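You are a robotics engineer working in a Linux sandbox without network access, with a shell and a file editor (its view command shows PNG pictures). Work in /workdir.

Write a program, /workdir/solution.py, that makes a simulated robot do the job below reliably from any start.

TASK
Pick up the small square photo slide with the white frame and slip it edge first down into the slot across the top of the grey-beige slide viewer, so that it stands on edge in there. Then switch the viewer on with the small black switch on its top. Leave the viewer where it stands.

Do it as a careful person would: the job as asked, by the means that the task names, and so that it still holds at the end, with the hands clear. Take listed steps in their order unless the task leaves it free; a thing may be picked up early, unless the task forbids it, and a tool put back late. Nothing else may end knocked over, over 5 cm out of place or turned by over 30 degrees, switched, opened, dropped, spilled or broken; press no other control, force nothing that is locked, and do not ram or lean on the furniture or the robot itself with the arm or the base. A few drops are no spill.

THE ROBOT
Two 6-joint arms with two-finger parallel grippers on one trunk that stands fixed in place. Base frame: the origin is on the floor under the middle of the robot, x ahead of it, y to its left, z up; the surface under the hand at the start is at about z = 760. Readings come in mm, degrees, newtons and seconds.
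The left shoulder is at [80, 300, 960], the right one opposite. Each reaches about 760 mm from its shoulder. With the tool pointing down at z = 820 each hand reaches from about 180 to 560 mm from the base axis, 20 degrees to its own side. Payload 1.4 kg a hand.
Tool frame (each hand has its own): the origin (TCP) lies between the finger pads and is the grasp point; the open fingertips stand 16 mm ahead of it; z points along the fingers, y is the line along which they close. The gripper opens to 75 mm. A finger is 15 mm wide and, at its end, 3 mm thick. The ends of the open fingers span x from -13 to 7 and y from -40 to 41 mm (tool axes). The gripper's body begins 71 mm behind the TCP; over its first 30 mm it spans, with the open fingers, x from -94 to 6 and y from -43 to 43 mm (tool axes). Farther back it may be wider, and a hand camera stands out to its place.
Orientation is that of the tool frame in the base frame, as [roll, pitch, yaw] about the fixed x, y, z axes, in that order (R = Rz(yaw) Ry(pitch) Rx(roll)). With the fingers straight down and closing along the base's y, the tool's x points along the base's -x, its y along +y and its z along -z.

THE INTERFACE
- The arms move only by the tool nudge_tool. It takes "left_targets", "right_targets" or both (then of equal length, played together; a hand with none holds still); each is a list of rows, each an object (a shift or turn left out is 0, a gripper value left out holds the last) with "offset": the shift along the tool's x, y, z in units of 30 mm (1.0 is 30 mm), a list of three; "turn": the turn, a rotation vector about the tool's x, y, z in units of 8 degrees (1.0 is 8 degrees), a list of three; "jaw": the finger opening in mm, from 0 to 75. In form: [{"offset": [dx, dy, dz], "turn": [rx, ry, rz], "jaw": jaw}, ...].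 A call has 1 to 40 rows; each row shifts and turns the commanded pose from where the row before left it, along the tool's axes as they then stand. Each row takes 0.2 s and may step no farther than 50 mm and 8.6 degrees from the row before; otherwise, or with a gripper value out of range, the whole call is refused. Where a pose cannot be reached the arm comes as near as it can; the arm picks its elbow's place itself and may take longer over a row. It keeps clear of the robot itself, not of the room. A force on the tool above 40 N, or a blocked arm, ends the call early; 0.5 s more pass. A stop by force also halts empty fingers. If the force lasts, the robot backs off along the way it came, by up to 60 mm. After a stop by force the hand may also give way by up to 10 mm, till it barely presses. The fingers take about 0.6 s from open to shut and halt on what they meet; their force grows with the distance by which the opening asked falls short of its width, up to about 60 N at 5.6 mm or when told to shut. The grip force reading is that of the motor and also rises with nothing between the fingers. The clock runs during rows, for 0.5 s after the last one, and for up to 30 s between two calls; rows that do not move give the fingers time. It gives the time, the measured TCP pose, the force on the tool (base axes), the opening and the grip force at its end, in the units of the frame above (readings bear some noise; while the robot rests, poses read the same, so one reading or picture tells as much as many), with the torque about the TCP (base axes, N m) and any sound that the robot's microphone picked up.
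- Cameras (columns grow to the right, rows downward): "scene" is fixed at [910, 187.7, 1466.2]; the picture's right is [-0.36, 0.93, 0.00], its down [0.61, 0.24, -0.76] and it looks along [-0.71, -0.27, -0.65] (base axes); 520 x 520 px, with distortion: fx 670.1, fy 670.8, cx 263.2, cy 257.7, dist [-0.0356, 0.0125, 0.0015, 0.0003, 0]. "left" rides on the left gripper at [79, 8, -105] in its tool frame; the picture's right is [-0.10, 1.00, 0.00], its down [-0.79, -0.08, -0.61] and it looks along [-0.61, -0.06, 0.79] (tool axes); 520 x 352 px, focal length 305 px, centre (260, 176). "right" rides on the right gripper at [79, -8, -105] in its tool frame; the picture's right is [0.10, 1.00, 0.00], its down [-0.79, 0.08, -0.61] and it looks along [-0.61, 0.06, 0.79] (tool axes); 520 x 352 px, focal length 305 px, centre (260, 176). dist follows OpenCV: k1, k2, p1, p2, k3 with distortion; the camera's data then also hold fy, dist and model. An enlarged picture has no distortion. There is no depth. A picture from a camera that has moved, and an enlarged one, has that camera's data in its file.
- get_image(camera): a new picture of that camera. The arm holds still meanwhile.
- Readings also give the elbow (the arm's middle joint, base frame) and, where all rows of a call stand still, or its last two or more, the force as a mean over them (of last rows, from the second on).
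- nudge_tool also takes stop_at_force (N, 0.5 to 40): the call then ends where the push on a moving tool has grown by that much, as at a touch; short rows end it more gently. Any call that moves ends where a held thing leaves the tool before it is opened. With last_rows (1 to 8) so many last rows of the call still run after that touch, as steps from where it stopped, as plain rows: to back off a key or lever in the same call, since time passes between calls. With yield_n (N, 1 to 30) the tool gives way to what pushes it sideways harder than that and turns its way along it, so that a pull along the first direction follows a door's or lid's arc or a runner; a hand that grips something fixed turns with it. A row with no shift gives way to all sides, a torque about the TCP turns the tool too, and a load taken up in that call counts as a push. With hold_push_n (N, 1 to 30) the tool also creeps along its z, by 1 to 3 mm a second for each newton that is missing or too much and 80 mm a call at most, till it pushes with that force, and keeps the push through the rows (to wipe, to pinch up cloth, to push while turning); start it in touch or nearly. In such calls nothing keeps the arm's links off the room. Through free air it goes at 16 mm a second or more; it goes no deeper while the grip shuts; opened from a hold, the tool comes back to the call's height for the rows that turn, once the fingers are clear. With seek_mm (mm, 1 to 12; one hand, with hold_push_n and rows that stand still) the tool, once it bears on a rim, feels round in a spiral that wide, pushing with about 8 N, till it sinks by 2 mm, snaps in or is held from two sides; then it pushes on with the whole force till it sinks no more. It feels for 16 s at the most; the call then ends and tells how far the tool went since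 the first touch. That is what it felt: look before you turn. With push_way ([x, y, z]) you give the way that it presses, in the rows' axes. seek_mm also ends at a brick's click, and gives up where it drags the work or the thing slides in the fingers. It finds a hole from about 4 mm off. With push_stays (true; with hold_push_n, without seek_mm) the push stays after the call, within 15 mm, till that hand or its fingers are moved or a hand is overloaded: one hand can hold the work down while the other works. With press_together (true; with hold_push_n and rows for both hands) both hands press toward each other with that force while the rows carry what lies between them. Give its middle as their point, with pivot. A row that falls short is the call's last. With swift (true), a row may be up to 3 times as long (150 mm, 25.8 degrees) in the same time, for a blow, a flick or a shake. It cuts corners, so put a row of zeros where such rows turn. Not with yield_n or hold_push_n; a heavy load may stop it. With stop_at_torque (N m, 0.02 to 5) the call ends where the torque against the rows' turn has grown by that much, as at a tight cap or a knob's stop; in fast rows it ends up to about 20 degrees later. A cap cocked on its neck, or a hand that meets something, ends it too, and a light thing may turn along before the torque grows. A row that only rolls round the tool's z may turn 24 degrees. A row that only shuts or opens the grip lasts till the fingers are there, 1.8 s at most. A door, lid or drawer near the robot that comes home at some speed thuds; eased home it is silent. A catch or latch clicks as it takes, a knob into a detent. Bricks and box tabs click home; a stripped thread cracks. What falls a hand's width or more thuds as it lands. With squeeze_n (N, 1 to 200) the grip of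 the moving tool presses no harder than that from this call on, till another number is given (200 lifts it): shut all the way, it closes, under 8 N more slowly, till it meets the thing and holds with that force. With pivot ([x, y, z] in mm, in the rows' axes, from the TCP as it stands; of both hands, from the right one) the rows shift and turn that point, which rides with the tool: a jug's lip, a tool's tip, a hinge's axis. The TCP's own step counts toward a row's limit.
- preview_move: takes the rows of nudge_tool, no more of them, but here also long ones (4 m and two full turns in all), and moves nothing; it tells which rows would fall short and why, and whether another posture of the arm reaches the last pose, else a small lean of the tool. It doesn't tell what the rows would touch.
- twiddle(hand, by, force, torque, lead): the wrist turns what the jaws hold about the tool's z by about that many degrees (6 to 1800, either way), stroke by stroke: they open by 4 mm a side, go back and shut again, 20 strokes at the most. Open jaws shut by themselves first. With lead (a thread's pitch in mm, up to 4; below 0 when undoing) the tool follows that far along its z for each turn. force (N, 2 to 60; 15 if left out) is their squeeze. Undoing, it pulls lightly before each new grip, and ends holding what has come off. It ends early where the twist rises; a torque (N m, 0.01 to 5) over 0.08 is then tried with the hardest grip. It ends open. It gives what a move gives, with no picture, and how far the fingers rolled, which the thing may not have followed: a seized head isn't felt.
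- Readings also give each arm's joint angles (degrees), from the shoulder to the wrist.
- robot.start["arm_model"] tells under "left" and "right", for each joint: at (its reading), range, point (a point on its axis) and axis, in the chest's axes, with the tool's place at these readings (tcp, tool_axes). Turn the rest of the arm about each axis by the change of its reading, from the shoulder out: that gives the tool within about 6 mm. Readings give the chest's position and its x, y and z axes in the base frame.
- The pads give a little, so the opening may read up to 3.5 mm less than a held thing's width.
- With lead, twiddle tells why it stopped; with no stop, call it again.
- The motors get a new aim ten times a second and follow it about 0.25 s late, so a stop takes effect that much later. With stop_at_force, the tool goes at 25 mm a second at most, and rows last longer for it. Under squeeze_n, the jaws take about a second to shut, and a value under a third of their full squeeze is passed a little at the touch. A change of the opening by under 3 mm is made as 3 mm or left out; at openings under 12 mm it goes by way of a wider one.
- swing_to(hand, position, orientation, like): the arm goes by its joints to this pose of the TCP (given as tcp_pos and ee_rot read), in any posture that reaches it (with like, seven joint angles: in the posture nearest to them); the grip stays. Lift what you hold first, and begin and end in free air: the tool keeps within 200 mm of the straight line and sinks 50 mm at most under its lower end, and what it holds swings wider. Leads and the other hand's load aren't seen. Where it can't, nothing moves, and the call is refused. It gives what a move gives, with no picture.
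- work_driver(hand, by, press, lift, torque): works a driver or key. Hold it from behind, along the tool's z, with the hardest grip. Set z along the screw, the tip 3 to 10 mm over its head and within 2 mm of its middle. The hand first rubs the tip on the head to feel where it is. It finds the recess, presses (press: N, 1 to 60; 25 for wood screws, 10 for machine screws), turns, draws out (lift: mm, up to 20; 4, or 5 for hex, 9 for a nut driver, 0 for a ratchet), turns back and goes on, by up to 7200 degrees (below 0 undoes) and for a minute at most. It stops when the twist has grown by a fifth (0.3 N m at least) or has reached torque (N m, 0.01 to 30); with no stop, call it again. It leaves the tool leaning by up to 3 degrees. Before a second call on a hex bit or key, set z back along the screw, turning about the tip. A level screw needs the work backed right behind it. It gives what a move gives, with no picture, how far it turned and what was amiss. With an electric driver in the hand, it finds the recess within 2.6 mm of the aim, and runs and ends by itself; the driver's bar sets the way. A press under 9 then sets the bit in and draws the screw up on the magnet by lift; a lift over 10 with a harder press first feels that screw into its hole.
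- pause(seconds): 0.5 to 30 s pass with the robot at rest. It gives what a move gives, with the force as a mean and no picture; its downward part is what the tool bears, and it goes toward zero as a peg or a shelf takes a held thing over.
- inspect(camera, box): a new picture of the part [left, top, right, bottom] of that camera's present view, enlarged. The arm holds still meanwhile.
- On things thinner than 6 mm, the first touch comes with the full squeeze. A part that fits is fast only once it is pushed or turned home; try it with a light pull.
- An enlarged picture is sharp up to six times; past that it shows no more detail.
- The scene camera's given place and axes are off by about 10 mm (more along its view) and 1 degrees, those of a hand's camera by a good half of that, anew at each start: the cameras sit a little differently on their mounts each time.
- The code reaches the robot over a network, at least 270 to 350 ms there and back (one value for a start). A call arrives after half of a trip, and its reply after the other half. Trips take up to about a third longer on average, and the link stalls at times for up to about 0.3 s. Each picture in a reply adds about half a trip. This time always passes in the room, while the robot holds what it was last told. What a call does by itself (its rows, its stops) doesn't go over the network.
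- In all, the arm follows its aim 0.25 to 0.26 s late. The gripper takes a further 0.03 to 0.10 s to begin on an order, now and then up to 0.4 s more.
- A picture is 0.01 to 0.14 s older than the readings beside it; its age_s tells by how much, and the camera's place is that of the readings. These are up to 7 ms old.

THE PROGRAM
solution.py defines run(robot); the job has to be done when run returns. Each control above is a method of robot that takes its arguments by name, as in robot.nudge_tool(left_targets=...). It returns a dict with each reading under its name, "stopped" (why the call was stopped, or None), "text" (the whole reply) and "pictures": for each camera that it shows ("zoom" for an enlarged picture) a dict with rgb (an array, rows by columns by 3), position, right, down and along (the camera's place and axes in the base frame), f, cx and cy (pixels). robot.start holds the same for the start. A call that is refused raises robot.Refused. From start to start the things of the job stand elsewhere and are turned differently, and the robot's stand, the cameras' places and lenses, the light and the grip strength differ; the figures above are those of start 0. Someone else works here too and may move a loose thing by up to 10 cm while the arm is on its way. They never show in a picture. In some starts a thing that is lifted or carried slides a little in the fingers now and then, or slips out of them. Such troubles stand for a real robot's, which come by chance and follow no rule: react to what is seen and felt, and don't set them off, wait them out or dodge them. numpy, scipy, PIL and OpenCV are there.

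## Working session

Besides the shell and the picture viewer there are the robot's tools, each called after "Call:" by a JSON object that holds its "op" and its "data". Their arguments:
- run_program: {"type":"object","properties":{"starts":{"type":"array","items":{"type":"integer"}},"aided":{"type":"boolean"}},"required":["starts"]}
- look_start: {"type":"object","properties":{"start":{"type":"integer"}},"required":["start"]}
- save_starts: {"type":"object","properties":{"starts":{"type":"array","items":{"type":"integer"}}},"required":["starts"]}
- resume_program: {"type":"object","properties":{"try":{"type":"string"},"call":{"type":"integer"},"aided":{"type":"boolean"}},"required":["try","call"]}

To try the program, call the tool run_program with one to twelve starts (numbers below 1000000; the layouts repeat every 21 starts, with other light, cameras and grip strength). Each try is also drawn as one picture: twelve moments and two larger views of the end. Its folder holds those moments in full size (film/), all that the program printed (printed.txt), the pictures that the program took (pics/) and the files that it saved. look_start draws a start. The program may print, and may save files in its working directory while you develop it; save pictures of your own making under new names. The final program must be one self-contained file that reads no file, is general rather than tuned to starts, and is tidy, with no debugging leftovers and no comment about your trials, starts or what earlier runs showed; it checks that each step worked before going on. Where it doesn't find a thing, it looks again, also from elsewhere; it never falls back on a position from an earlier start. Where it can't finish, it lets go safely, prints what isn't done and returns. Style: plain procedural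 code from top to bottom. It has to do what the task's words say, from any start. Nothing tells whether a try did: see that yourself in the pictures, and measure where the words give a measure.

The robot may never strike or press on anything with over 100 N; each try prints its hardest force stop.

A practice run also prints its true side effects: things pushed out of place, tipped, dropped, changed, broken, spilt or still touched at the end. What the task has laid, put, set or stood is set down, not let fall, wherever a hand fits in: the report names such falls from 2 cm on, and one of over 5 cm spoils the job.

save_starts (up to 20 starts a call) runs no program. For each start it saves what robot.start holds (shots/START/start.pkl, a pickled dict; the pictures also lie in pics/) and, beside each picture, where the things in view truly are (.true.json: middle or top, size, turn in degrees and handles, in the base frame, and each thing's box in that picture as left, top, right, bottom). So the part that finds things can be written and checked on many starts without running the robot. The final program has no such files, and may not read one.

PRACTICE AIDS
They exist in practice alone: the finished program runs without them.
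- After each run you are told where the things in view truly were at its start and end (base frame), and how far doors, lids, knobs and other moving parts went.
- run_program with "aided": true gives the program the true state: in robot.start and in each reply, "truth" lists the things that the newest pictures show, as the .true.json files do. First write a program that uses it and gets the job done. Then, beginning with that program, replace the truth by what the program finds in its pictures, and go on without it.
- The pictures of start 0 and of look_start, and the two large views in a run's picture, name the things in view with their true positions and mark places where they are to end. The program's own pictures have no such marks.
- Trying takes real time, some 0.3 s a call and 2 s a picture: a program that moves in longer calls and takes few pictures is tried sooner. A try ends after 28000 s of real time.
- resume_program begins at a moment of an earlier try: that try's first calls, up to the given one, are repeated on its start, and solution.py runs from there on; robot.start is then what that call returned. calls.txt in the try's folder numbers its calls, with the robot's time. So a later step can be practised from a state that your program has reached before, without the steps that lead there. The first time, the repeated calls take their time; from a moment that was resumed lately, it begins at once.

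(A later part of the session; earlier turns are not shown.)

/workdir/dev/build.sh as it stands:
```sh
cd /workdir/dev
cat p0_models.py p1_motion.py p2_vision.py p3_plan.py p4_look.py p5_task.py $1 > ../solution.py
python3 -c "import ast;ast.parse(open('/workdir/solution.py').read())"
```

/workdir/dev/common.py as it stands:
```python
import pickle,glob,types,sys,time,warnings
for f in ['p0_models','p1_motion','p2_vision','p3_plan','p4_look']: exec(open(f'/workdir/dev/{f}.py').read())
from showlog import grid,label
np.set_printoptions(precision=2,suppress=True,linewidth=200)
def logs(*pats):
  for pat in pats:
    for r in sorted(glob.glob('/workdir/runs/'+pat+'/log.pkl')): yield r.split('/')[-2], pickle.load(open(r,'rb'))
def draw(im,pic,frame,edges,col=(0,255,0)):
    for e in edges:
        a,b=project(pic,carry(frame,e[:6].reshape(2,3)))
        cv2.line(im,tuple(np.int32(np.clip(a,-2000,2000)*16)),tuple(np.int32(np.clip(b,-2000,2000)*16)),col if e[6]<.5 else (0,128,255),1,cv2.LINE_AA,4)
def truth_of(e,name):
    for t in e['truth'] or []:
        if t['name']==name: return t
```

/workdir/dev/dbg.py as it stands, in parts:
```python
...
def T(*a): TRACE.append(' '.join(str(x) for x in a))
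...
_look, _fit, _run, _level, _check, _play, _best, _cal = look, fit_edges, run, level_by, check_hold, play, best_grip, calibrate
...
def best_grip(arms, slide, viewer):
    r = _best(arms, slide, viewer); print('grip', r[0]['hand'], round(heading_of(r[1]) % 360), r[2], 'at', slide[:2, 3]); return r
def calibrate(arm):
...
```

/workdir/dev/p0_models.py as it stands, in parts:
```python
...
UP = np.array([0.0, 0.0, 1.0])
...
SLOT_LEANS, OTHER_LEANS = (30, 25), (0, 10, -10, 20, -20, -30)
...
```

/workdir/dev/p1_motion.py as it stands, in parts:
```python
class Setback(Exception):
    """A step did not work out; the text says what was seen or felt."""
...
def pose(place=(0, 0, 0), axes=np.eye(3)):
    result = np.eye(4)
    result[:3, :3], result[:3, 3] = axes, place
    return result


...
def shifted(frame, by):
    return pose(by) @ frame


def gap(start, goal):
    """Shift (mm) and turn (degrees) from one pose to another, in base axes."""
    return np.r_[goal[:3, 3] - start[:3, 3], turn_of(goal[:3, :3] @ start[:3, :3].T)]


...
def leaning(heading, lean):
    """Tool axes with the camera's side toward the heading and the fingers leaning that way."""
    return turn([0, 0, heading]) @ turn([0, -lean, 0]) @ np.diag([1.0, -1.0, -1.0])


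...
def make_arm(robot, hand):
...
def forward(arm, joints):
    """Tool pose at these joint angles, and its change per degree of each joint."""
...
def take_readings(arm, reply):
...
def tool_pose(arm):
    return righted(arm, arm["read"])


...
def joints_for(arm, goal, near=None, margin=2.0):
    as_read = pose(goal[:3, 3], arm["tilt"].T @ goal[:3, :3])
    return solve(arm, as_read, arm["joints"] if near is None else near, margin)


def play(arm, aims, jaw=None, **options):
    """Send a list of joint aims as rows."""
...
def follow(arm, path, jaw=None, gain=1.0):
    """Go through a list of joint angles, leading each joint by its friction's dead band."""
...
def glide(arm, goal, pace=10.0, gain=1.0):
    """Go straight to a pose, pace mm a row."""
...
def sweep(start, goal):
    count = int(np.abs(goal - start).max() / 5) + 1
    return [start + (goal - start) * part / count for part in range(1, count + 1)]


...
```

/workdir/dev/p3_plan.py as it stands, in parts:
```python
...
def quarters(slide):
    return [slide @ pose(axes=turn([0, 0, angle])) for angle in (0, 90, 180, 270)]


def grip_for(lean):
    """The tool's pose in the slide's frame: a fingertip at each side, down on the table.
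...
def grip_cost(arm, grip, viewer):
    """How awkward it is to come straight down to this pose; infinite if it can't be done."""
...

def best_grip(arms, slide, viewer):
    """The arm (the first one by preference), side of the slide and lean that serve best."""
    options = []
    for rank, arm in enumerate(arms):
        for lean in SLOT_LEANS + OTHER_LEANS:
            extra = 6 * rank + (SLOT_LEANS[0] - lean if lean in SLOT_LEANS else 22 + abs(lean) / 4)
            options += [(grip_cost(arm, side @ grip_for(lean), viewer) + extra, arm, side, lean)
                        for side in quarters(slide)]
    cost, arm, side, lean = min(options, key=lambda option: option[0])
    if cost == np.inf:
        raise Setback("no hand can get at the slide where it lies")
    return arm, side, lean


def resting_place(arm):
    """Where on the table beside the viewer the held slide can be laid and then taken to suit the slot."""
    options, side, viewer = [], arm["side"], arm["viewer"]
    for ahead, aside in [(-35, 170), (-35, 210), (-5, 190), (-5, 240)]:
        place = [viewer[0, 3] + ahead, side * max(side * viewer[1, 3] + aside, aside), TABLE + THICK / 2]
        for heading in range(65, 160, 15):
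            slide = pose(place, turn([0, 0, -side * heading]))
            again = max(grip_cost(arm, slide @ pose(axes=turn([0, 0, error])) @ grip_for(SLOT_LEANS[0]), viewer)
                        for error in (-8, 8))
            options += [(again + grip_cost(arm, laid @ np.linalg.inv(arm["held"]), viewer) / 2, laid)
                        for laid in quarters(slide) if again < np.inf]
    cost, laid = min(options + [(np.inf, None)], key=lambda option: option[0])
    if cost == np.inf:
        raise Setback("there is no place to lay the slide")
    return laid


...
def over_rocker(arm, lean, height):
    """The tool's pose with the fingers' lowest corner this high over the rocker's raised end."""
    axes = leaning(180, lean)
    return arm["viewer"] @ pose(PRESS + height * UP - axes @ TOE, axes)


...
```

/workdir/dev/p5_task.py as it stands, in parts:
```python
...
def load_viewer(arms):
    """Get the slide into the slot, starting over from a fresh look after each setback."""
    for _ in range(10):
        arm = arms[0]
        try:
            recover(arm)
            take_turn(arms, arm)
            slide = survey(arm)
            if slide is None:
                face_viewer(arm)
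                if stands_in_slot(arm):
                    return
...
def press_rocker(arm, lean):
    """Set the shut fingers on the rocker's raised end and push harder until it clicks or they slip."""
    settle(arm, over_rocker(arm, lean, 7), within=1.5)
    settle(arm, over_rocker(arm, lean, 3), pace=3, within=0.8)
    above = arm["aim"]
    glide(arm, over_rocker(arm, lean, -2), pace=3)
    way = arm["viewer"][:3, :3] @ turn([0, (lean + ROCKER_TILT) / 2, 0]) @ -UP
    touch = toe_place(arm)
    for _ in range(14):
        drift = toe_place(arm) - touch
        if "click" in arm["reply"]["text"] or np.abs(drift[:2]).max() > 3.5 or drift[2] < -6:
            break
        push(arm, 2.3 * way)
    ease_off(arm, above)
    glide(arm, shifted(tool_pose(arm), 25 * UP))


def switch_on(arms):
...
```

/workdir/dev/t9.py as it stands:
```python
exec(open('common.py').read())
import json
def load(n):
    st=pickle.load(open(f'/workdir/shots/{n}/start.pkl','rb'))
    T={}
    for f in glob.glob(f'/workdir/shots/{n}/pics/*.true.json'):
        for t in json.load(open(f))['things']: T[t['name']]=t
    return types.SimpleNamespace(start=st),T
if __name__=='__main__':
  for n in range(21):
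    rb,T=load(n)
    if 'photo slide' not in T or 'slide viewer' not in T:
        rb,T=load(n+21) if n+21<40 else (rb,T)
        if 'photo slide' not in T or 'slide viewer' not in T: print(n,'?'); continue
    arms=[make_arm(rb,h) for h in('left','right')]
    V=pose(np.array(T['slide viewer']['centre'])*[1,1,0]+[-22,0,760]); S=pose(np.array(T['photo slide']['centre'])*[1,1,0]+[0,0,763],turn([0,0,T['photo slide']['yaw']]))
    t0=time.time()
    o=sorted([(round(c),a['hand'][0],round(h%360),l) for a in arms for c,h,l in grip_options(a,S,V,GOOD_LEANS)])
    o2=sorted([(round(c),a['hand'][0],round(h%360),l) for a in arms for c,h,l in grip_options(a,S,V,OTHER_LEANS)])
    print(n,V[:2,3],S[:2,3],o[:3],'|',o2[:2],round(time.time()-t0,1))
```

```bash
cd /workdir; for s in 0 1 3; do echo == $s; grep EDGE runs/020_start$s/trace.txt;  sed -n '/^press/,$p' runs/020_start$s/trace.txt | cut -c1-110 | grep -v '^#'; done; cd dev; cat > t24.py <<'EOF'
exec(open('t9.py').read().split("if __name__")[0])
for r in sorted(glob.glob('/workdir/runs/'+sys.argv[1]+'/moves.pkl')):
    M,model=pickle.load(open(r,'rb')); rb,T=load(int(r.split('start')[1].split('/')[0])%21)
    for hand in ('left','right'):
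        arm=make_arm(rb,hand); D=[];Tq=[]
        for h,tag,aim,q,F,Mo in M:
            if h!=hand: D.append(None);Tq.append(None);continue
            tool,sl=forward(arm,q); tau=np.degrees(sl[:3].T)@F/1000+sl[3:].T@Mo
            D.append((np.radians(aim-q),q));Tq.append(tau)
        P=[(D[i+1][0]-D[i][0],Tq[i+1]-Tq[i]) for i in range(len(D)-1) if D[i] and D[i+1] and np.abs(D[i+1][1]-D[i][1]).max()<4]
        d=np.array([p[0] for p in P]);t=np.array([p[1] for p in P])
        if len(P)>5: print(r.split('/')[-2],hand,len(P),'K',-(d*t).sum(0)/(d*d).sum(0),'corr',np.array([np.corrcoef(d[:,j],t[:,j])[0,1] for j in range(6)]))
EOF
python3 t24.py '020_*'
```

```text
== 0
      EDGE est -5.8 2.4 55.6 true -4.6 3.0 55.0
      EDGE est 0.7 0.4 54.5 true 1.4 1.0 54.0
      EDGE est -0.9 1.2 43.0 true 1.4 2.0 43.0
press left -17
      toe [37.8 27.7 98.3] F [ 9.6 -3.4  0.9]
      toe [38.1 25.3 99. ] F [ 1.5 -0.8 -1.2]
      toe [38.4 24.6 97. ] F [ 6.5 -1.6  0.9]
      toe [38.4 24.7 96.9] F [ 6.7 -2.9  0.5]
      toe [38.7 24.8 96.1] F [ 6.9 -3.6  0. ]
      toe [37.6 24.9 92.3] F [ 7.3 -3.3  2. ]
      toe [35.7 25.3 92. ] F [ 6.2 -3.2  2.8]
      toe [35.5 25.3 91.5] F [-10.6   5.9   0.2]
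HEARD switch_on.press_rocker ['heard: click'] t 117.9
      toe [31.9 26.7 86.4] F [-11.4   4.7   1.7]
      toe [35.3 24.9 92.5] F [-2.6  1.3 -2.6]
      toe [ 37.1  21.2 123.2] F [-8.5  4.5 -1.4]
      ring [50.8 27.   1.2]
      on True [] [0. 0. 0.]
== 1
      EDGE est -2.7 0.6 57.3 true -2.9 1.0 57.0
      EDGE est -0.3 1.0 53.7 true -0.5 1.0 54.0
      EDGE est 0.0 -1.0 38.9 true 0.1 -1.0 39.0
press left -17
      toe [35.8 27.2 95.9] F [ 3.6 -2.7  0.1]
      toe [ 39.7  24.4 107. ] F [ 5.9 -1.9  1.6]
      toe [ 38.6  24.3 100.5] F [ 4.8 -3.4  3. ]
      toe [35.3 25.9 91.5] F [ 9.7 -6.7  0.3]
      toe [36.4 26.1 92.6] F [-2.6  2.  -0.9]
      toe [38.5 24.5 97.3] F [-7.6  4.1 -1.7]
      toe [38.8 24.7 97.4] F [0.2 0.6 0.3]
      toe [37.  25.4 91.7] F [ 9.3 -5.8  1.2]
      toe [35.9 26.4 90.5] F [ 1.8 -1.9  3.3]
      toe [36.  26.8 90.1] F [ 0.8 -0.7  5.2]
HEARD switch_on.press_rocker ['heard: click'] t 138.1
      toe [33.9 27.8 85.1] F [-5.2  2.4  4.8]
      toe [37.2 25.  93.1] F [ 8.7 -5.   1.7]
      [0.94, 0.57, 0.45, 0.59, 0.97] [473.4  25.8 758.1] 1.3 tilt [-0.7 -1.5] trust 1.0 
      ring [51.6 22.5  1.2]
      on True [] [0. 0. 0.]
== 3
      EDGE est -4.7 1.5 55.6 true -4.6 1.0 55.0
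      EDGE est 0.8 0.0 53.1 true 0.8 0.0 53.0
      EDGE est 1.5 -0.1 41.8 true 1.8 0.0 42.0
press left -17
      toe [ 39.3  25.5 101.8] F [ 5.5 -2.6  1.9]
      toe [37.4 24.3 99.6] F [-1.4  1.   0.4]
      toe [37.6 25.3 94.6] F [ 7.  -4.6  1.9]
      toe [39.7 25.1 95.6] F [ 4.  -2.7  0.9]
      toe [37.2 25.4 96.4] F [-5.6  4.8 -1.6]
      toe [38.5 25.8 93.2] F [ 2.8 -2.1  2.5]
HEARD switch_on.press_rocker ['heard: click'] t 95.0
      toe [35.3 25.6 89.2] F [-7.7  4.1  0.5]
      toe [36.3 24.9 94.5] F [-3.8  1.6 -2. ]
      toe [ 39.2  23.8 121.5] F [ 2.8 -3.  -1.9]
      ring [49.4 26.1  1.2]
      on True [] [0. 0. 0.]
020_start0 left 10 K [-54.27   9.03 -34.69 -62.58   8.67   5.37] corr [ 0.22 -0.12  0.19  0.31 -0.14 -0.05]
020_start0 right 17 K [293.04  35.18  81.8   64.54 -28.9  -15.3 ] corr [-0.35 -0.74 -0.39 -0.54  0.18  0.28]
020_start1 left 16 K [ 52.02  -5.12  10.96 -16.82   7.51  20.7 ] corr [-0.12  0.05 -0.12  0.09 -0.16 -0.2 ]
020_start1 right 20 K [ 84.25  50.49 111.24  41.47  16.6   22.71] corr [-0.38 -0.61 -0.4  -0.45 -0.42 -0.49]
020_start3 left 9 K [  18.09    7.69  202.97 -112.35    6.95   18.86] corr [-0.18 -0.04 -0.52  0.28 -0.28 -0.21]
020_start3 right 13 K [-53.3   50.79  93.56  51.57  43.32  -9.32] corr [ 0.16 -0.72 -0.44 -0.45 -0.56  0.15]
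```

```bash
cd /workdir/dev; cat > e8.py <<'EOF'

import pickle
def run(robot):
    np.set_printoptions(precision=2, suppress=True, linewidth=200)
    arm = make_arm(robot, "left"); M = []
    def rec():
        r = robot.pause(seconds=0.5); take_readings(arm, r)
        q = np.array(r["left_joint angles"])[[0, 1, 3, 4, 5, 6]]
        M.append((arm["aim"], arm["joints"], q, arm["force"], np.array(r["left_moment"])))
    follow(arm, sweep(arm["joints"], joints_for(arm, pose([450, 230, 830], leaning(180, -17)))), 0)
    for k in range(16):
        glide(arm, shifted(tool_pose(arm), -6 * UP), pace=3); rec()
        if arm["force"][2] > 16: break
    base = arm["aim"]
    for j, size in enumerate([1.2, 2, 2, 2.5, 4, 4]):
        for s in (1, -1, 0):
            play(arm, list(np.linspace(arm["aim"], base + np.eye(6)[j] * size * s, 4)[1:])); rec()
    pickle.dump(M, open("k.pkl", "wb"))
    play(arm, sweep(arm["aim"], arm["home"]))
EOF
sh build.sh e8.py
```

```text
(no output)
```

Call:
{"op": "run_program", "data": {"starts": [3], "aided": true}}

```text
start 3: the program ran to its end; ended at 95 s after 66 calls; force stops 0; side effects: none; picture: runs/021_start3/film.png
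truly, at the start (base frame, mm): photo slide middle [444.0, -229.0, 761.0], turned -96.0 degrees; slide viewer switch middle [469.0, 45.0, 849.0], turned to -0.0 degrees (shut 0.0, open 24.0); battery tester button middle [620.0, 330.0, 784.0], slid to -0.0 (shut 0.0, open 2.0); rechargeable battery middle [630.0, 270.0, 767.0], turned 90.0 degrees; rechargeable battery middle [630.0, 230.0, 767.0], turned -105.0 degrees; battery tester middle [640.0, 350.0, 773.0], turned -90.0 degrees; coin middle [590.0, -460.0, 761.0], turned -30.0 degrees; slide viewer middle [443.0, 20.0, 802.0], turned 90.0 degrees; coin middle [595.0, -496.0, 761.0], turned -30.0 degrees; coin middle [630.0, -460.0, 761.0], turned -30.0 degrees; money jar lid middle [699.0, -370.0, 898.0], turned to -0.0 degrees (shut 0.0, open 110.0); counting money jar middle [705.0, -370.0, 830.0], turned -90.0 degrees; coin middle [585.0, -532.0, 761.0], turned -30.0 degrees; coin middle [638.0, -496.0, 761.0], turned -30.0 degrees; coin middle [671.0, -460.0, 761.0], turned -30.0 degrees; coin middle [629.0, -532.0, 761.0], turned -30.0 degrees
truly, at the end (base frame, mm): photo slide middle [444.0, -229.0, 761.0], turned -96.0 degrees; slide viewer switch middle [469.0, 45.0, 849.0], turned to -0.0 degrees (shut 0.0, open 24.0); battery tester button middle [620.0, 330.0, 784.0], slid to -0.0 (shut 0.0, open 2.0); rechargeable battery middle [630.0, 270.0, 767.0], turned 90.0 degrees; rechargeable battery middle [630.0, 230.0, 767.0], turned -105.0 degrees; battery tester middle [640.0, 350.0, 773.0], turned -90.0 degrees; coin middle [590.0, -460.0, 761.0], turned -30.0 degrees; slide viewer middle [443.0, 20.0, 802.0], turned 90.0 degrees; coin middle [595.0, -496.0, 761.0], turned -30.0 degrees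; coin middle [630.0, -460.0, 761.0], turned -30.0 degrees; money jar lid middle [699.0, -370.0, 898.0], turned to -0.0 degrees (shut 0.0, open 110.0); counting money jar middle [705.0, -370.0, 830.0], turned -90.0 degrees; coin middle [585.0, -532.0, 761.0], turned -30.0 degrees; coin middle [638.0, -496.0, 761.0], turned -30.0 degrees; coin middle [671.0, -460.0, 761.0], turned -30.0 degrees; coin middle [629.0, -532.0, 761.0], turned -30.0 degrees
truly, parts that move: slide viewer switch turns from 0 (shut) to 24 (open) degrees: -0 at the start, -0 to -0 on the way, -0 at the end; battery tester button slides from 0 (shut) to 2 (open) mm: -0 at the start, -0 to -0 on the way, -0 at the end; money jar lid turns from 0 (shut) to 110 (open) degrees: -0 at the start, -0 to -0 on the way, -0 at the end
```

```bash
cd /workdir/dev; cat > t25.py <<'EOF'
exec(open('t9.py').read().split("if __name__")[0])
M=pickle.load(open(sorted(glob.glob('/workdir/runs/*/k.pkl'))[-1],'rb')); arm=make_arm(load(3)[0],'left')
D=[];Tq=[]
for aim,q,qr,F,Mo in M:
    tool,sl=forward(arm,q); tau=np.degrees(sl[:3].T)@F/1000+sl[3:].T@Mo
    D.append(aim-q);Tq.append(tau); print(tool[:3,3].round(1),D[-1].round(1),tau.round(2),F)
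D=np.array(D);Tq=np.array(Tq)
print([(round(-np.polyfit(np.radians(D[:,j]),Tq[:,j],1)[0],1),round(np.corrcoef(D[:,j],Tq[:,j])[0,1],2)) for j in range(6)])
EOF
python3 t25.py
```

```text
[449.8 230.2 825.4] [ 0.1  0.7  0.3 -0.3  0.2  0.2] [-0.04 -0.63 -0.36  0.05 -0.01 -0.03] [-0.1  0.2  1.9]
[449.2 229.9 818.9] [ 0.1  0.7  0.3 -0.3  0.2  0.2] [-0.39 -0.26  0.12  0.26  0.14 -0.07] [-0.8  1.2  1.2]
[449.3 230.  813.1] [ 0.1  0.7  0.2 -0.2  0.2  0.2] [-0.55 -0.62 -0.54 -0.12  0.22 -0.06] [0.8 1.3 1.6]
[449.5 230.  807.1] [ 0.1  0.7  0.2 -0.2  0.2  0.2] [-0.58 -0.26  0.02  0.17  0.2  -0.08] [-0.3  1.6  1.1]
[448.8 229.9 800.5] [ 0.1  0.7  0.1 -0.2  0.2  0.2] [-0.19 -0.44 -0.32 -0.04 -0.   -0.03] [0.3 0.5 1.2]
[449.1 230.  794.9] [ 0.1  0.7  0.2 -0.3  0.2  0.2] [ 0.01 -0.51 -0.46 -0.14 -0.05  0.01] [ 0.5 -0.1  1.2]
[449.2 229.7 789. ] [ 0.   0.7  0.3 -0.3  0.2  0.2] [ 0.02 -0.37  0.01  0.17 -0.04 -0.04] [-0.8  0.2  1.4]
[448.9 230.  783.5] [ 0.1  0.9  0.1 -0.2  0.2  0.2] [-0.31 -0.95 -0.64 -0.1   0.07 -0.  ] [0.4 0.7 2.5]
[448.8 229.8 776.8] [ 0.   0.7  0.1 -0.2  0.2  0.2] [ 0.18 -0.64 -0.45 -0.07 -0.07  0.06] [ 0.2 -0.6  1.7]
[448.2 229.9 773.1] [ 0.1  1.1  0.2 -0.7  0.2  0.2] [ 0.18 -1.19 -0.36  0.2  -0.11  0.  ] [-1.2 -0.2  3.8]
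[448.4 230.3 772.8] [ 0.1  1.8  0.5 -1.8  0.3  0.2] [-0.14 -2.2  -0.76  0.3   0.04 -0.03] [-1.7  0.7  6.9]
[448.3 229.9 772.7] [ 0.   2.6  0.8 -2.9  0.1  0.1] [ 0.39 -2.91 -0.54  0.76 -0.18 -0.01] [-4.1 -0.2  9.9]
[448.5 229.9 772.5] [ 0.   3.4  1.1 -4.   0.1  0.1] [ 0.05 -5.06 -2.06  0.4  -0.01 -0.05] [-3.1  0.5 15.2]
[448.5 229.8 772.3] [ 0.   4.2  1.4 -5.1  0.1  0.1] [-0.06 -6.01 -2.19  0.69  0.03 -0.01] [-4.5  0.9 18.5]
[447.8 228.2 772.1] [ 0.4  4.2  1.3 -5.  -1.1  0.3] [-0.75 -5.61 -1.93  0.73  0.44 -0.15] [-4.2  2.7 17.5]
[448.9 232.2 772.2] [-0.7  4.2  1.4 -5.1  0.6  0.3] [ 0.85 -5.54 -1.28  1.11 -0.28  0.02] [-7.3 -0.9 18. ]
[448.3 230.3 772.3] [ 0.2  4.2  1.3 -5.1  0.5  0.3] [-0.19 -6.18 -2.59  0.45  0.09 -0.05] [-3.4  1.1 18.5]
[448.2 230.7 772. ] [ 0.1  6.   1.6 -5.5  0.1  0.3] [-0.   -7.82 -2.34  1.2   0.09 -0.11] [-7.8  1.5 24.6]
[448.6 230.5 772.7] [-0.   2.4  1.1 -4.8 -0.2  0.3] [-0.39 -3.44 -1.24  0.39  0.18 -0.04] [-2.5  1.4 10.6]
[448.5 231.  772.3] [ 0.   4.4  1.  -4.6 -0.2  0.3] [ 0.29 -5.95 -2.16  0.65 -0.03  0.  ] [-4.7  0.  18.3]
[448.  231.2 771.8] [ 0.   4.9  1.9 -3.3 -0.2  0.4] [ 0.08 -6.87 -3.17  0.17  0.03 -0.05] [-3.2  0.4 20. ]
[449.1 230.4 772.7] [-0.1  3.8  0.3 -6.2 -0.2  0.3] [ 0.18 -3.69  0.43  1.77 -0.05 -0.07] [-9.   1.2 14.1]
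[448.6 231.  772.4] [ 0.   4.2  1.4 -5.2 -0.2  0.4] [-0.   -6.25 -2.59  0.41  0.14 -0.07] [-3.8  0.7 18.5]
[448.2 230.8 772.1] [-0.1  4.2  1.4 -2.8 -0.3  0.4] [-0.11 -5.73 -2.57  0.24  0.08 -0.02] [-2.7  0.7 16.7]
[448.9 230.4 772.3] [-0.1  4.3  1.3 -7.4 -0.2  0.3] [-0.05 -6.27 -2.14  0.81  0.07 -0.08] [-5.2  1.1 19.5]
[448.6 230.7 772.2] [-0.   4.2  1.3 -5.  -0.2  0.4] [ 0.11 -6.06 -2.1   0.73  0.06 -0.08] [-5.1  0.7 18.7]
[448.9 232.1 772. ] [-0.3  4.2  1.3 -5.   2.5  0.1] [ 0.82 -5.02 -0.72  1.3  -0.31  0.01] [-8.2 -0.6 16.9]
[448.  228.8 772.4] [ 0.4  4.3  1.3 -5.  -2.5  0.6] [-0.64 -5.26 -1.11  1.17  0.38 -0.05] [-6.6  2.6 17.4]
[448.5 230.3 772.2] [ 0.2  4.3  1.3 -5.   0.6  0.6] [-0.13 -5.93 -1.96  0.83  0.08 -0.08] [-5.1  1.3 18.6]
[448.4 229.9 772.2] [ 0.1  4.2  1.3 -5.2 -0.3  1.3] [ 0.15 -5.08 -0.7   1.38 -0.03 -0.12] [-8.   1.2 17.3]
[449.  231.  772.3] [-0.1  4.2  1.5 -5.   0.4 -0.3] [ 0.53 -5.72 -1.44  1.1  -0.19  0.04] [-6.9 -0.2 18.5]
[449.  230.8 772.3] [-0.1  4.2  1.5 -5.1 -0.3  0.9] [ 0.11 -5.27 -1.65  0.76  0.04 -0.12] [-5.   0.8 16.5]
[(np.float64(87.1), np.float64(-0.76)), (np.float64(82.8), np.float64(-0.99)), (np.float64(81.4), np.float64(-0.84)), (np.float64(10.0), np.float64(-0.81)), (np.float64(8.9), np.float64(-0.7)), (np.float64(6.3), np.float64(-0.61))]
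```

```bash
cd /workdir/dev; python3 - <<'EOF'
s=open('p3_plan.py').read()
a=s.index('def best_grip'); b=s.index('def resting_place')
s=s[:a]+'''def best_grip(arms, slide, tried):
    """The arm (the first one by preference), side of the slide and lean that serve best.

    Grips like those already tried count as worse; the chosen one is added to them.
    """
    options = []
    for rank, arm in enumerate(arms):
        for lean in SLOT_LEANS + OTHER_LEANS:
            for side in quarters(slide):
                grip = side @ grip_for(lean)
                cost = grip_cost(arm, grip, arms[0]["viewer"]) + 6 * rank
                cost += SLOT_LEANS[0] - lean if lean in SLOT_LEANS else 22 + abs(lean) / 4
                cost += 15 * sum(hand == arm["hand"] and np.abs(gap(grip, old)).max() < 12 for hand, old in tried)
                options.append((cost, arm, side, lean))
    cost, arm, side, lean = min(options, key=lambda option: option[0])
    if cost == np.inf:
        raise Setback("no hand can get at the slide where it lies")
    tried.append((arm["hand"], side @ grip_for(lean)))
    return arm, side, lean


'''+s[b:]
open('p3_plan.py','w').write(s)
s=open('p5_task.py').read()
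s=s.replace("best_grip(arms, slide, viewer)","best_grip(arms, slide, tried)")
s=s.replace('''after each setback."""
    for _ in range(10):''','''after each setback."""
    tried = []
    for _ in range(12):''')
s=s.replace("""    glide(arm, shifted(tool_pose(arm), 25 * UP))

""","""    glide(arm, over_rocker(arm, lean, 24))

""")
s=s.replace("glide(arm, over_rocker(arm, lean, -2), pace=3)","glide(arm, over_rocker(arm, lean, -4), pace=3)")
open('p5_task.py','w').write(s)
s=open('dbg.py').read()
s=s.replace("def best_grip(arms, slide, viewer):","def best_grip(arms, slide, tried):").replace("_best(arms, slide, viewer)","_best(arms, slide, tried)")
s=s.replace("print('grip', r[0]['hand']","T('GRIP', r[0]['hand']")
s=s.replace("def run(robot):\n","_print = print\ndef print(*a): T('PRINT', *a); _print(*a)\ndef run(robot):\n")
open('dbg.py','w').write(s)
EOF
sh build.sh dbg.py; cd ..; python3 -c "import solution" && echo ok
```

```text
ok
```

Call:
{"op": "run_program", "data": {"starts": [48,49,50,51,52,53,54,55], "aided": true}}

```text
start 48: the program ran to its end; ended at 136 s after 101 calls; force stops 0; side effects: none; picture: runs/022_start48/film.png
truly, at the start (base frame, mm): photo slide middle [378.0, -96.0, 761.0], turned 138.0 degrees; slide viewer slot top [471.0, 70.0, 782.0], turned 90.0 degrees; slide viewer switch middle [519.0, 95.0, 849.0], turned to -0.0 degrees (shut 0.0, open 24.0); slide viewer middle [493.0, 70.0, 802.0], turned 90.0 degrees; coin middle [640.0, -410.0, 761.0], turned -30.0 degrees; battery tester button middle [670.0, 380.0, 784.0], slid to -0.0 (shut 0.0, open 2.0); rechargeable battery middle [680.0, 280.0, 767.0], turned -105.0 degrees; rechargeable battery middle [680.0, 320.0, 767.0], turned 90.0 degrees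; battery tester middle [690.0, 400.0, 773.0], turned -90.0 degrees; coin middle [680.0, -410.0, 761.0], turned -30.0 degrees; counting money jar middle [755.0, -320.0, 830.0], turned -90.0 degrees; coin middle [721.0, -410.0, 761.0], turned -30.0 degrees
truly, at the end (base frame, mm): slide viewer slot top [471.0, 70.0, 782.0], turned 90.0 degrees; slide viewer switch middle [517.0, 95.0, 849.0], turned to 24.0 degrees (shut 0.0, open 24.0); tin of metal polish middle [460.0, -590.0, 771.0], turned -90.0 degrees; coin middle [640.0, -410.0, 761.0], turned -30.0 degrees; coin middle [635.0, -482.0, 761.0], turned -30.0 degrees; coin middle [645.0, -446.0, 761.0], turned -30.0 degrees; slide viewer middle [493.0, 70.0, 802.0], turned 90.0 degrees; battery tester button middle [670.0, 380.0, 784.0], slid to -0.0 (shut 0.0, open 2.0); coin middle [680.0, -410.0, 761.0], turned -30.0 degrees; rechargeable battery middle [680.0, 320.0, 767.0], turned 90.0 degrees; battery tester middle [690.0, 400.0, 773.0], turned -90.0 degrees; rechargeable battery middle [680.0, 280.0, 767.0], turned -105.0 degrees; coin middle [679.0, -482.0, 761.0], turned -30.0 degrees; coin middle [688.0, -446.0, 761.0], turned -30.0 degrees
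truly, parts that move: slide viewer switch turns from 0 (shut) to 24 (open) degrees: -0 at the start, -0 to 24 on the way, 24 at the end; battery tester button slides from 0 (shut) to 2 (open) mm: -0 at the start, -0 to -0 on the way, -0 at the end
Looking again: the fingers did not come down beside the slide
Done: the slide stands in the slot and the viewer is on.

start 49: the program ran to its end; ended at 119 s after 84 calls; force stops 0; side effects: none; picture: runs/022_start49/film.png
truly, at the start (base frame, mm): photo slide middle [525.0, -153.0, 761.0], turned -54.0 degrees; slide viewer slot top [521.0, 20.0, 782.0], turned 90.0 degrees; slide viewer switch middle [569.0, 45.0, 849.0], turned to -0.0 degrees (shut 0.0, open 24.0); slide viewer middle [543.0, 20.0, 802.0], turned 90.0 degrees; battery tester button middle [720.0, 330.0, 784.0], slid to -0.0 (shut 0.0, open 2.0); coin middle [690.0, -460.0, 761.0], turned -30.0 degrees; rechargeable battery middle [730.0, 270.0, 767.0], turned 90.0 degrees; rechargeable battery middle [730.0, 230.0, 767.0], turned -105.0 degrees; battery tester middle [740.0, 350.0, 773.0], turned -90.0 degrees; tin of metal polish middle [510.0, -640.0, 771.0], turned -90.0 degrees; coin middle [695.0, -496.0, 761.0], turned -30.0 degrees; coin middle [730.0, -460.0, 761.0], turned -30.0 degrees; coin middle [685.0, -532.0, 761.0], turned -30.0 degrees; money jar lid middle [799.0, -370.0, 898.0], turned to -0.0 degrees (shut 0.0, open 110.0); coin middle [738.0, -496.0, 761.0], turned -30.0 degrees; counting money jar middle [805.0, -370.0, 830.0], turned -90.0 degrees
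truly, at the end (base frame, mm): slide viewer slot top [524.0, 20.0, 782.0], turned 89.0 degrees; slide viewer switch middle [570.0, 45.0, 849.0], turned to 24.0 degrees (shut 0.0, open 24.0); tin of metal polish middle [510.0, -640.0, 771.0], turned -90.0 degrees; lantern crank middle [530.0, 710.0, 794.0], turned to 0.0 degrees (shut 0.0, open 360.0); coin middle [690.0, -460.0, 761.0], turned -30.0 degrees; battery tester button middle [720.0, 330.0, 784.0], slid to -0.0 (shut 0.0, open 2.0); coin middle [695.0, -496.0, 761.0], turned -30.0 degrees; coin middle [685.0, -532.0, 761.0], turned -30.0 degrees
truly, parts that move: slide viewer switch turns from 0 (shut) to 24 (open) degrees: -0 at the start, -0 to 24 on the way, 24 at the end; battery tester button slides from 0 (shut) to 2 (open) mm: -0 at the start, -0 to -0 on the way, -0 at the end; money jar lid turns from 0 (shut) to 110 (open) degrees: -0 at the start, -0 to -0 on the way, -0 at the end; lantern crank turns from 0 (shut) to 360 (open) degrees: 0 at the start, 0 to 0 on the way, 0 at the end; money jar zero button slides from 0 (shut) to 2 (open) mm: -0 at the start, -0 to -0 on the way, -0 at the end
Looking again: the slide is not where it was
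Looking again: there is no clear way to a pose
Looking again: there is no clear way to a pose
Done: the slide stands in the slot and the viewer is on.

start 50: the program ran to its end; ended at 98 s after 65 calls; force stops 0; side effects: none; picture: runs/022_start50/film.png
truly, at the start (base frame, mm): photo slide middle [328.0, -35.0, 761.0], turned -34.0 degrees; slide viewer slot top [421.0, 20.0, 782.0], turned 90.0 degrees; slide viewer switch middle [469.0, 45.0, 849.0], turned to -0.0 degrees (shut 0.0, open 24.0); battery tester button middle [620.0, 330.0, 784.0], slid to -0.0 (shut 0.0, open 2.0); rechargeable battery middle [630.0, 270.0, 767.0], turned 90.0 degrees; rechargeable battery middle [630.0, 230.0, 767.0], turned -105.0 degrees; battery tester middle [640.0, 350.0, 773.0], turned -90.0 degrees; coin middle [590.0, -460.0, 761.0], turned -30.0 degrees; slide viewer middle [443.0, 20.0, 802.0], turned 90.0 degrees; coin middle [595.0, -496.0, 761.0], turned -30.0 degrees; coin middle [630.0, -460.0, 761.0], turned -30.0 degrees; counting money jar middle [705.0, -370.0, 830.0], turned -90.0 degrees; coin middle [585.0, -532.0, 761.0], turned -30.0 degrees; coin middle [638.0, -496.0, 761.0], turned -30.0 degrees; coin middle [629.0, -532.0, 761.0], turned -30.0 degrees; tin of metal polish middle [410.0, -640.0, 771.0], turned -90.0 degrees
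truly, at the end (base frame, mm): photo slide middle [419.0, 20.0, 807.0], turned 0.0 degrees; slide viewer slot top [421.0, 20.0, 782.0], turned 90.0 degrees; slide viewer switch middle [468.0, 45.0, 849.0], turned to 24.0 degrees (shut 0.0, open 24.0); tin of metal polish middle [410.0, -640.0, 771.0], turned -90.0 degrees; coin middle [590.0, -460.0, 761.0], turned -30.0 degrees; battery tester button middle [620.0, 330.0, 784.0], slid to -0.0 (shut 0.0, open 2.0); coin middle [595.0, -496.0, 761.0], turned -30.0 degrees; coin middle [585.0, -532.0, 761.0], turned -30.0 degrees; battery tester middle [640.0, 350.0, 773.0], turned -90.0 degrees; coin middle [630.0, -460.0, 761.0], turned -30.0 degrees; rechargeable battery middle [630.0, 270.0, 767.0], turned 90.0 degrees; coin middle [638.0, -496.0, 761.0], turned -30.0 degrees; rechargeable battery middle [630.0, 230.0, 767.0], turned -105.0 degrees; coin middle [629.0, -532.0, 761.0], turned -30.0 degrees; slide viewer middle [444.0, 20.0, 802.0], turned 90.0 degrees; coin middle [671.0, -460.0, 761.0], turned -30.0 degrees
truly, parts that move: slide viewer switch turns from 0 (shut) to 24 (open) degrees: -0 at the start, -0 to 24 on the way, 24 at the end; battery tester button slides from 0 (shut) to 2 (open) mm: -0 at the start, -0 to -0 on the way, -0 at the end; money jar lid turns from 0 (shut) to 110 (open) degrees: -0 at the start, -0 to -0 on the way, -0 at the end
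Done: the slide stands in the slot and the viewer is on.

start 51: the program ran to its end; ended at 448 s after 297 calls; force stops 0; side effects: none; picture: runs/022_start51/film.png
truly, at the start (base frame, mm): photo slide middle [575.0, -154.0, 761.0], turned 59.0 degrees; slide viewer slot top [521.0, 20.0, 782.0], turned 90.0 degrees; slide viewer switch middle [569.0, 45.0, 849.0], turned to -0.0 degrees (shut 0.0, open 24.0); slide viewer middle [543.0, 20.0, 802.0], turned 90.0 degrees; battery tester button middle [720.0, 330.0, 784.0], slid to -0.0 (shut 0.0, open 2.0); rechargeable battery middle [730.0, 270.0, 767.0], turned 90.0 degrees; rechargeable battery middle [730.0, 230.0, 767.0], turned -105.0 degrees; battery tester middle [740.0, 350.0, 773.0], turned -90.0 degrees; coin middle [685.0, -532.0, 761.0], turned -30.0 degrees; lantern crank middle [530.0, 710.0, 794.0], turned to 0.0 degrees (shut 0.0, open 360.0)
truly, at the end (base frame, mm): photo slide middle [542.0, 22.0, 807.0], turned -86.0 degrees; slide viewer slot top [540.0, 22.0, 782.0], turned 95.0 degrees; slide viewer switch middle [586.0, 50.0, 849.0], turned to 0.2 degrees (shut 0.0, open 24.0); tin of metal polish middle [510.0, -640.0, 771.0], turned -90.0 degrees; lantern crank middle [530.0, 710.0, 794.0], turned to 0.0 degrees (shut 0.0, open 360.0); coin middle [690.0, -460.0, 761.0], turned -30.0 degrees; battery tester button middle [720.0, 330.0, 784.0], slid to -0.0 (shut 0.0, open 2.0); coin middle [695.0, -496.0, 761.0], turned -30.0 degrees; coin middle [685.0, -532.0, 761.0], turned -30.0 degrees
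truly, parts that move: slide viewer switch turns from 0 (shut) to 24 (open) degrees: -0 at the start, -0 to 0.5 on the way, 0.2 at the end; battery tester button slides from 0 (shut) to 2 (open) mm: -0 at the start, -0 to -0 on the way, -0 at the end; lantern crank turns from 0 (shut) to 360 (open) degrees: 0 at the start, 0 to 0 on the way, 0 at the end; money jar lid turns from 0 (shut) to 110 (open) degrees: -0 at the start, -0 to -0 on the way, -0 at the end
Looking again: the slide is not where it was
Looking again: the slide is not where it was
Looking again: the slide is not where it was
Looking again: the slide is not where it was
Looking again: the slide is not where it was
Looking again: the slide is not where it was
Looking again: the slide is not where it was
Looking again: the slide is not where it was
Looking again: there is no clear way to a pose
Looking again: the switch did not flip
Looking again: the switch did not flip
Looking again: the switch did not flip
Looking again: the switch's mark is not seen
Looking again: the switch did not flip
Not done: the viewer is not switched on: the switch could not be pressed

start 52: the program ran to its end; ended at 356 s after 213 calls; force stops 0; side effects: none; picture: runs/022_start52/film.png
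truly, at the start (base frame, mm): photo slide middle [373.0, -151.0, 761.0], turned 86.0 degrees; slide viewer switch middle [519.0, 45.0, 849.0], turned to -0.0 degrees (shut 0.0, open 24.0); rechargeable battery middle [680.0, 270.0, 767.0], turned 90.0 degrees; slide viewer middle [493.0, 20.0, 802.0], turned 90.0 degrees; rechargeable battery middle [680.0, 230.0, 767.0], turned -105.0 degrees; battery tester middle [690.0, 350.0, 773.0], turned -90.0 degrees; coin middle [635.0, -532.0, 761.0], turned -30.0 degrees; counting money jar middle [755.0, -370.0, 830.0], turned -90.0 degrees
truly, at the end (base frame, mm): photo slide middle [469.0, 20.0, 807.0], turned 0.0 degrees; slide viewer slot top [471.0, 20.0, 782.0], turned 90.0 degrees; slide viewer switch middle [519.0, 45.0, 849.0], turned to -0.0 degrees (shut 0.0, open 24.0); tin of metal polish middle [460.0, -640.0, 771.0], turned -90.0 degrees; coin middle [640.0, -460.0, 761.0], turned -30.0 degrees; battery tester middle [690.0, 350.0, 773.0], turned -90.0 degrees; coin middle [680.0, -460.0, 761.0], turned -30.0 degrees; rechargeable battery middle [680.0, 270.0, 767.0], turned 90.0 degrees; slide viewer middle [493.0, 20.0, 802.0], turned 90.0 degrees; rechargeable battery middle [680.0, 230.0, 767.0], turned -105.0 degrees
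truly, parts that move: slide viewer switch turns from 0 (shut) to 24 (open) degrees: -0 at the start, -0 to -0 on the way, -0 at the end; battery tester button slides from 0 (shut) to 2 (open) mm: -0 at the start, -0 to -0 on the way, -0 at the end; money jar lid turns from 0 (shut) to 110 (open) degrees: -0 at the start, -0 to -0 on the way, -0 at the end
Looking again: the slide is not where it was
Looking again: stopped in row 8 (right hand): the held thing left the tool; the commanded pose is now the measured one
Looking again: the slide is not seen standing in the slot
Looking again: the slide was not found
Looking again: no hand can get at the slide where it lies
Looking again: the viewer was not found
Looking again: the viewer was not found
Looking again: the viewer was not found
Looking again: the viewer was not found
Looking again: the slide was not found
Looking again: the slide was not found
Looking again: the slide was not found
Not done: the slide is not in the slot and the viewer is not switched on: the slide could not be put into the slot

start 53: the program ran to its end; ended at 155 s after 73 calls; force stops 0; side effects: none; picture: runs/022_start53/film.png
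truly, at the start (base frame, mm): photo slide middle [570.0, -67.0, 761.0], turned -106.0 degrees; slide viewer slot top [471.0, 70.0, 782.0], turned 90.0 degrees; slide viewer switch middle [519.0, 95.0, 849.0], turned to -0.0 degrees (shut 0.0, open 24.0); slide viewer middle [493.0, 70.0, 802.0], turned 90.0 degrees; coin middle [640.0, -410.0, 761.0], turned -30.0 degrees; battery tester button middle [670.0, 380.0, 784.0], slid to -0.0 (shut 0.0, open 2.0); rechargeable battery middle [680.0, 320.0, 767.0], turned 90.0 degrees; rechargeable battery middle [680.0, 280.0, 767.0], turned -105.0 degrees; coin middle [645.0, -446.0, 761.0], turned -30.0 degrees; tin of metal polish middle [460.0, -590.0, 771.0], turned -90.0 degrees; coin middle [635.0, -482.0, 761.0], turned -30.0 degrees; battery tester middle [690.0, 400.0, 773.0], turned -90.0 degrees; coin middle [680.0, -410.0, 761.0], turned -30.0 degrees; coin middle [688.0, -446.0, 761.0], turned -30.0 degrees; money jar lid middle [749.0, -320.0, 898.0], turned to -0.0 degrees (shut 0.0, open 110.0); coin middle [679.0, -482.0, 761.0], turned -30.0 degrees
truly, at the end (base frame, mm): photo slide middle [570.0, -67.0, 761.0], turned -106.0 degrees; slide viewer slot top [471.0, 70.0, 782.0], turned 90.0 degrees; slide viewer switch middle [519.0, 95.0, 849.0], turned to -0.0 degrees (shut 0.0, open 24.0); tin of metal polish middle [460.0, -590.0, 771.0], turned -90.0 degrees; coin middle [640.0, -410.0, 761.0], turned -30.0 degrees; coin middle [635.0, -482.0, 761.0], turned -30.0 degrees; coin middle [645.0, -446.0, 761.0], turned -30.0 degrees; slide viewer middle [493.0, 70.0, 802.0], turned 90.0 degrees; battery tester button middle [670.0, 380.0, 784.0], slid to -0.0 (shut 0.0, open 2.0); felt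 polishing block middle [470.0, -720.0, 789.0], turned -90.0 degrees; coin middle [680.0, -410.0, 761.0], turned -30.0 degrees; coin middle [679.0, -482.0, 761.0], turned -30.0 degrees; coin middle [688.0, -446.0, 761.0], turned -30.0 degrees; rechargeable battery middle [680.0, 320.0, 767.0], turned 90.0 degrees; battery tester middle [690.0, 400.0, 773.0], turned -90.0 degrees; rechargeable battery middle [680.0, 280.0, 767.0], turned -105.0 degrees
truly, parts that move: slide viewer switch turns from 0 (shut) to 24 (open) degrees: -0 at the start, -0 to -0 on the way, -0 at the end; battery tester button slides from 0 (shut) to 2 (open) mm: -0 at the start, -0 to -0 on the way, -0 at the end; money jar lid turns from 0 (shut) to 110 (open) degrees: -0 at the start, -0 to -0 on the way, -0 at the end; money jar zero button slides from 0 (shut) to 2 (open) mm: -0 at the start, -0 to -0 on the way, -0 at the end; lantern crank turns from 0 (shut) to 360 (open) degrees: 0 at the start, 0 to 0 on the way, 0 at the end
Looking again: the slide is not where it was
Looking again: the slide is not where it was
Looking again: no hand can get at the slide where it lies
Looking again: a pose is out of the arm's reach
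Looking again: the slide is not where it was
Looking again: no hand can get at the slide where it lies
Looking again: the slide is not where it was
Looking again: the slide is not where it was
Looking again: a pose is out of the arm's reach
Looking again: a pose is out of the arm's reach
Looking again: a pose is out of the arm's reach
Looking again: the slide is not where it was
Not done: the slide is not in the slot and the viewer is not switched on: the slide could not be put into the slot

start 54: the program ran to its end; ended at 130 s after 90 calls; force stops 0; side effects: none; picture: runs/022_start54/film.png
truly, at the start (base frame, mm): photo slide middle [516.0, -213.0, 761.0], turned -83.0 degrees; slide viewer slot top [471.0, -30.0, 782.0], turned 90.0 degrees; slide viewer switch middle [519.0, -5.0, 849.0], turned to -0.0 degrees (shut 0.0, open 24.0); battery tester button middle [670.0, 280.0, 784.0], slid to -0.0 (shut 0.0, open 2.0); slide viewer middle [493.0, -30.0, 802.0], turned 90.0 degrees; battery tester middle [690.0, 300.0, 773.0], turned -90.0 degrees; rechargeable battery middle [680.0, 220.0, 767.0], turned 90.0 degrees; rechargeable battery middle [680.0, 180.0, 767.0], turned -105.0 degrees; coin middle [640.0, -510.0, 761.0], turned -30.0 degrees; coin middle [645.0, -546.0, 761.0], turned -30.0 degrees; money jar lid middle [749.0, -420.0, 898.0], turned to -0.0 degrees (shut 0.0, open 110.0); coin middle [680.0, -510.0, 761.0], turned -30.0 degrees; counting money jar middle [755.0, -420.0, 830.0], turned -90.0 degrees; coin middle [635.0, -582.0, 761.0], turned -30.0 degrees; coin middle [688.0, -546.0, 761.0], turned -30.0 degrees; money jar zero button middle [780.0, -420.0, 909.0], slid to -0.0 (shut 0.0, open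 2.0)
truly, at the end (base frame, mm): photo slide middle [473.0, -29.0, 807.0], turned 0.0 degrees; slide viewer slot top [471.0, -30.0, 782.0], turned 90.0 degrees; slide viewer switch middle [517.0, -5.0, 849.0], turned to 24.0 degrees (shut 0.0, open 24.0); tin of metal polish middle [460.0, -690.0, 771.0], turned -90.0 degrees; coin middle [640.0, -510.0, 761.0], turned -30.0 degrees; battery tester button middle [670.0, 280.0, 784.0], slid to -0.0 (shut 0.0, open 2.0); coin middle [645.0, -546.0, 761.0], turned -30.0 degrees; slide viewer middle [493.0, -30.0, 802.0], turned 90.0 degrees; battery tester middle [690.0, 300.0, 773.0], turned -90.0 degrees; coin middle [635.0, -582.0, 761.0], turned -30.0 degrees; coin middle [680.0, -510.0, 761.0], turned -30.0 degrees; rechargeable battery middle [680.0, 220.0, 767.0], turned 90.0 degrees
truly, parts that move: slide viewer switch turns from 0 (shut) to 24 (open) degrees: -0 at the start, -0 to 24 on the way, 24 at the end; battery tester button slides from 0 (shut) to 2 (open) mm: -0 at the start, -0 to -0 on the way, -0 at the end; money jar lid turns from 0 (shut) to 110 (open) degrees: -0 at the start, -0 to -0 on the way, -0 at the end; money jar zero button slides from 0 (shut) to 2 (open) mm: -0 at the start, -0 to -0 on the way, -0 at the end
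Done: the slide stands in the slot and the viewer is on.

start 55: the program ran to its end; ended at 222 s after 149 calls; force stops 0; side effects: none; picture: runs/022_start55/film.png
truly, at the start (base frame, mm): photo slide middle [515.0, -133.0, 761.0], turned 155.0 degrees; slide viewer switch middle [469.0, 45.0, 849.0], turned to -0.0 degrees (shut 0.0, open 24.0); battery tester button middle [620.0, 330.0, 784.0], slid to -0.0 (shut 0.0, open 2.0); rechargeable battery middle [630.0, 270.0, 767.0], turned 90.0 degrees; rechargeable battery middle [630.0, 230.0, 767.0], turned -105.0 degrees; battery tester middle [640.0, 350.0, 773.0], turned -90.0 degrees; slide viewer middle [443.0, 20.0, 802.0], turned 90.0 degrees; coin middle [595.0, -496.0, 761.0], turned -30.0 degrees; counting money jar middle [705.0, -370.0, 830.0], turned -90.0 degrees; coin middle [585.0, -532.0, 761.0], turned -30.0 degrees; coin middle [629.0, -532.0, 761.0], turned -30.0 degrees; tin of metal polish middle [410.0, -640.0, 771.0], turned -90.0 degrees; coin middle [672.0, -532.0, 761.0], turned -30.0 degrees; lever nutcracker middle [650.0, 630.0, 794.0], turned -90.0 degrees
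truly, at the end (base frame, mm): slide viewer switch middle [470.0, 45.0, 849.0], turned to 24.0 degrees (shut 0.0, open 24.0); tin of metal polish middle [410.0, -640.0, 771.0], turned -90.0 degrees; coin middle [590.0, -460.0, 761.0], turned -30.0 degrees; battery tester button middle [620.0, 330.0, 784.0], slid to -0.0 (shut 0.0, open 2.0); battery tester middle [640.0, 350.0, 773.0], turned -90.0 degrees; coin middle [630.0, -460.0, 761.0], turned -30.0 degrees; rechargeable battery middle [630.0, 270.0, 767.0], turned 90.0 degrees; rechargeable battery middle [630.0, 230.0, 767.0], turned -105.0 degrees; slide viewer middle [447.0, 19.0, 802.0], turned 92.0 degrees; coin middle [671.0, -460.0, 761.0], turned -30.0 degrees; counting money jar middle [705.0, -370.0, 830.0], turned -90.0 degrees; felt polishing block middle [420.0, -770.0, 789.0], turned -90.0 degrees
truly, parts that move: slide viewer switch turns from 0 (shut) to 24 (open) degrees: -0 at the start, -0 to 24 on the way, 24 at the end; battery tester button slides from 0 (shut) to 2 (open) mm: -0 at the start, -0 to -0 on the way, -0 at the end; money jar lid turns from 0 (shut) to 110 (open) degrees: -0 at the start, -0 to -0 on the way, -0 at the end; money jar zero button slides from 0 (shut) to 2 (open) mm: -0 at the start, -0 to -0 on the way, -0 at the end
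Looking again: stopped in row 14 (right hand): the held thing left the tool; the commanded pose is now the measured one
Done: the slide stands in the slot and the viewer is on.
```

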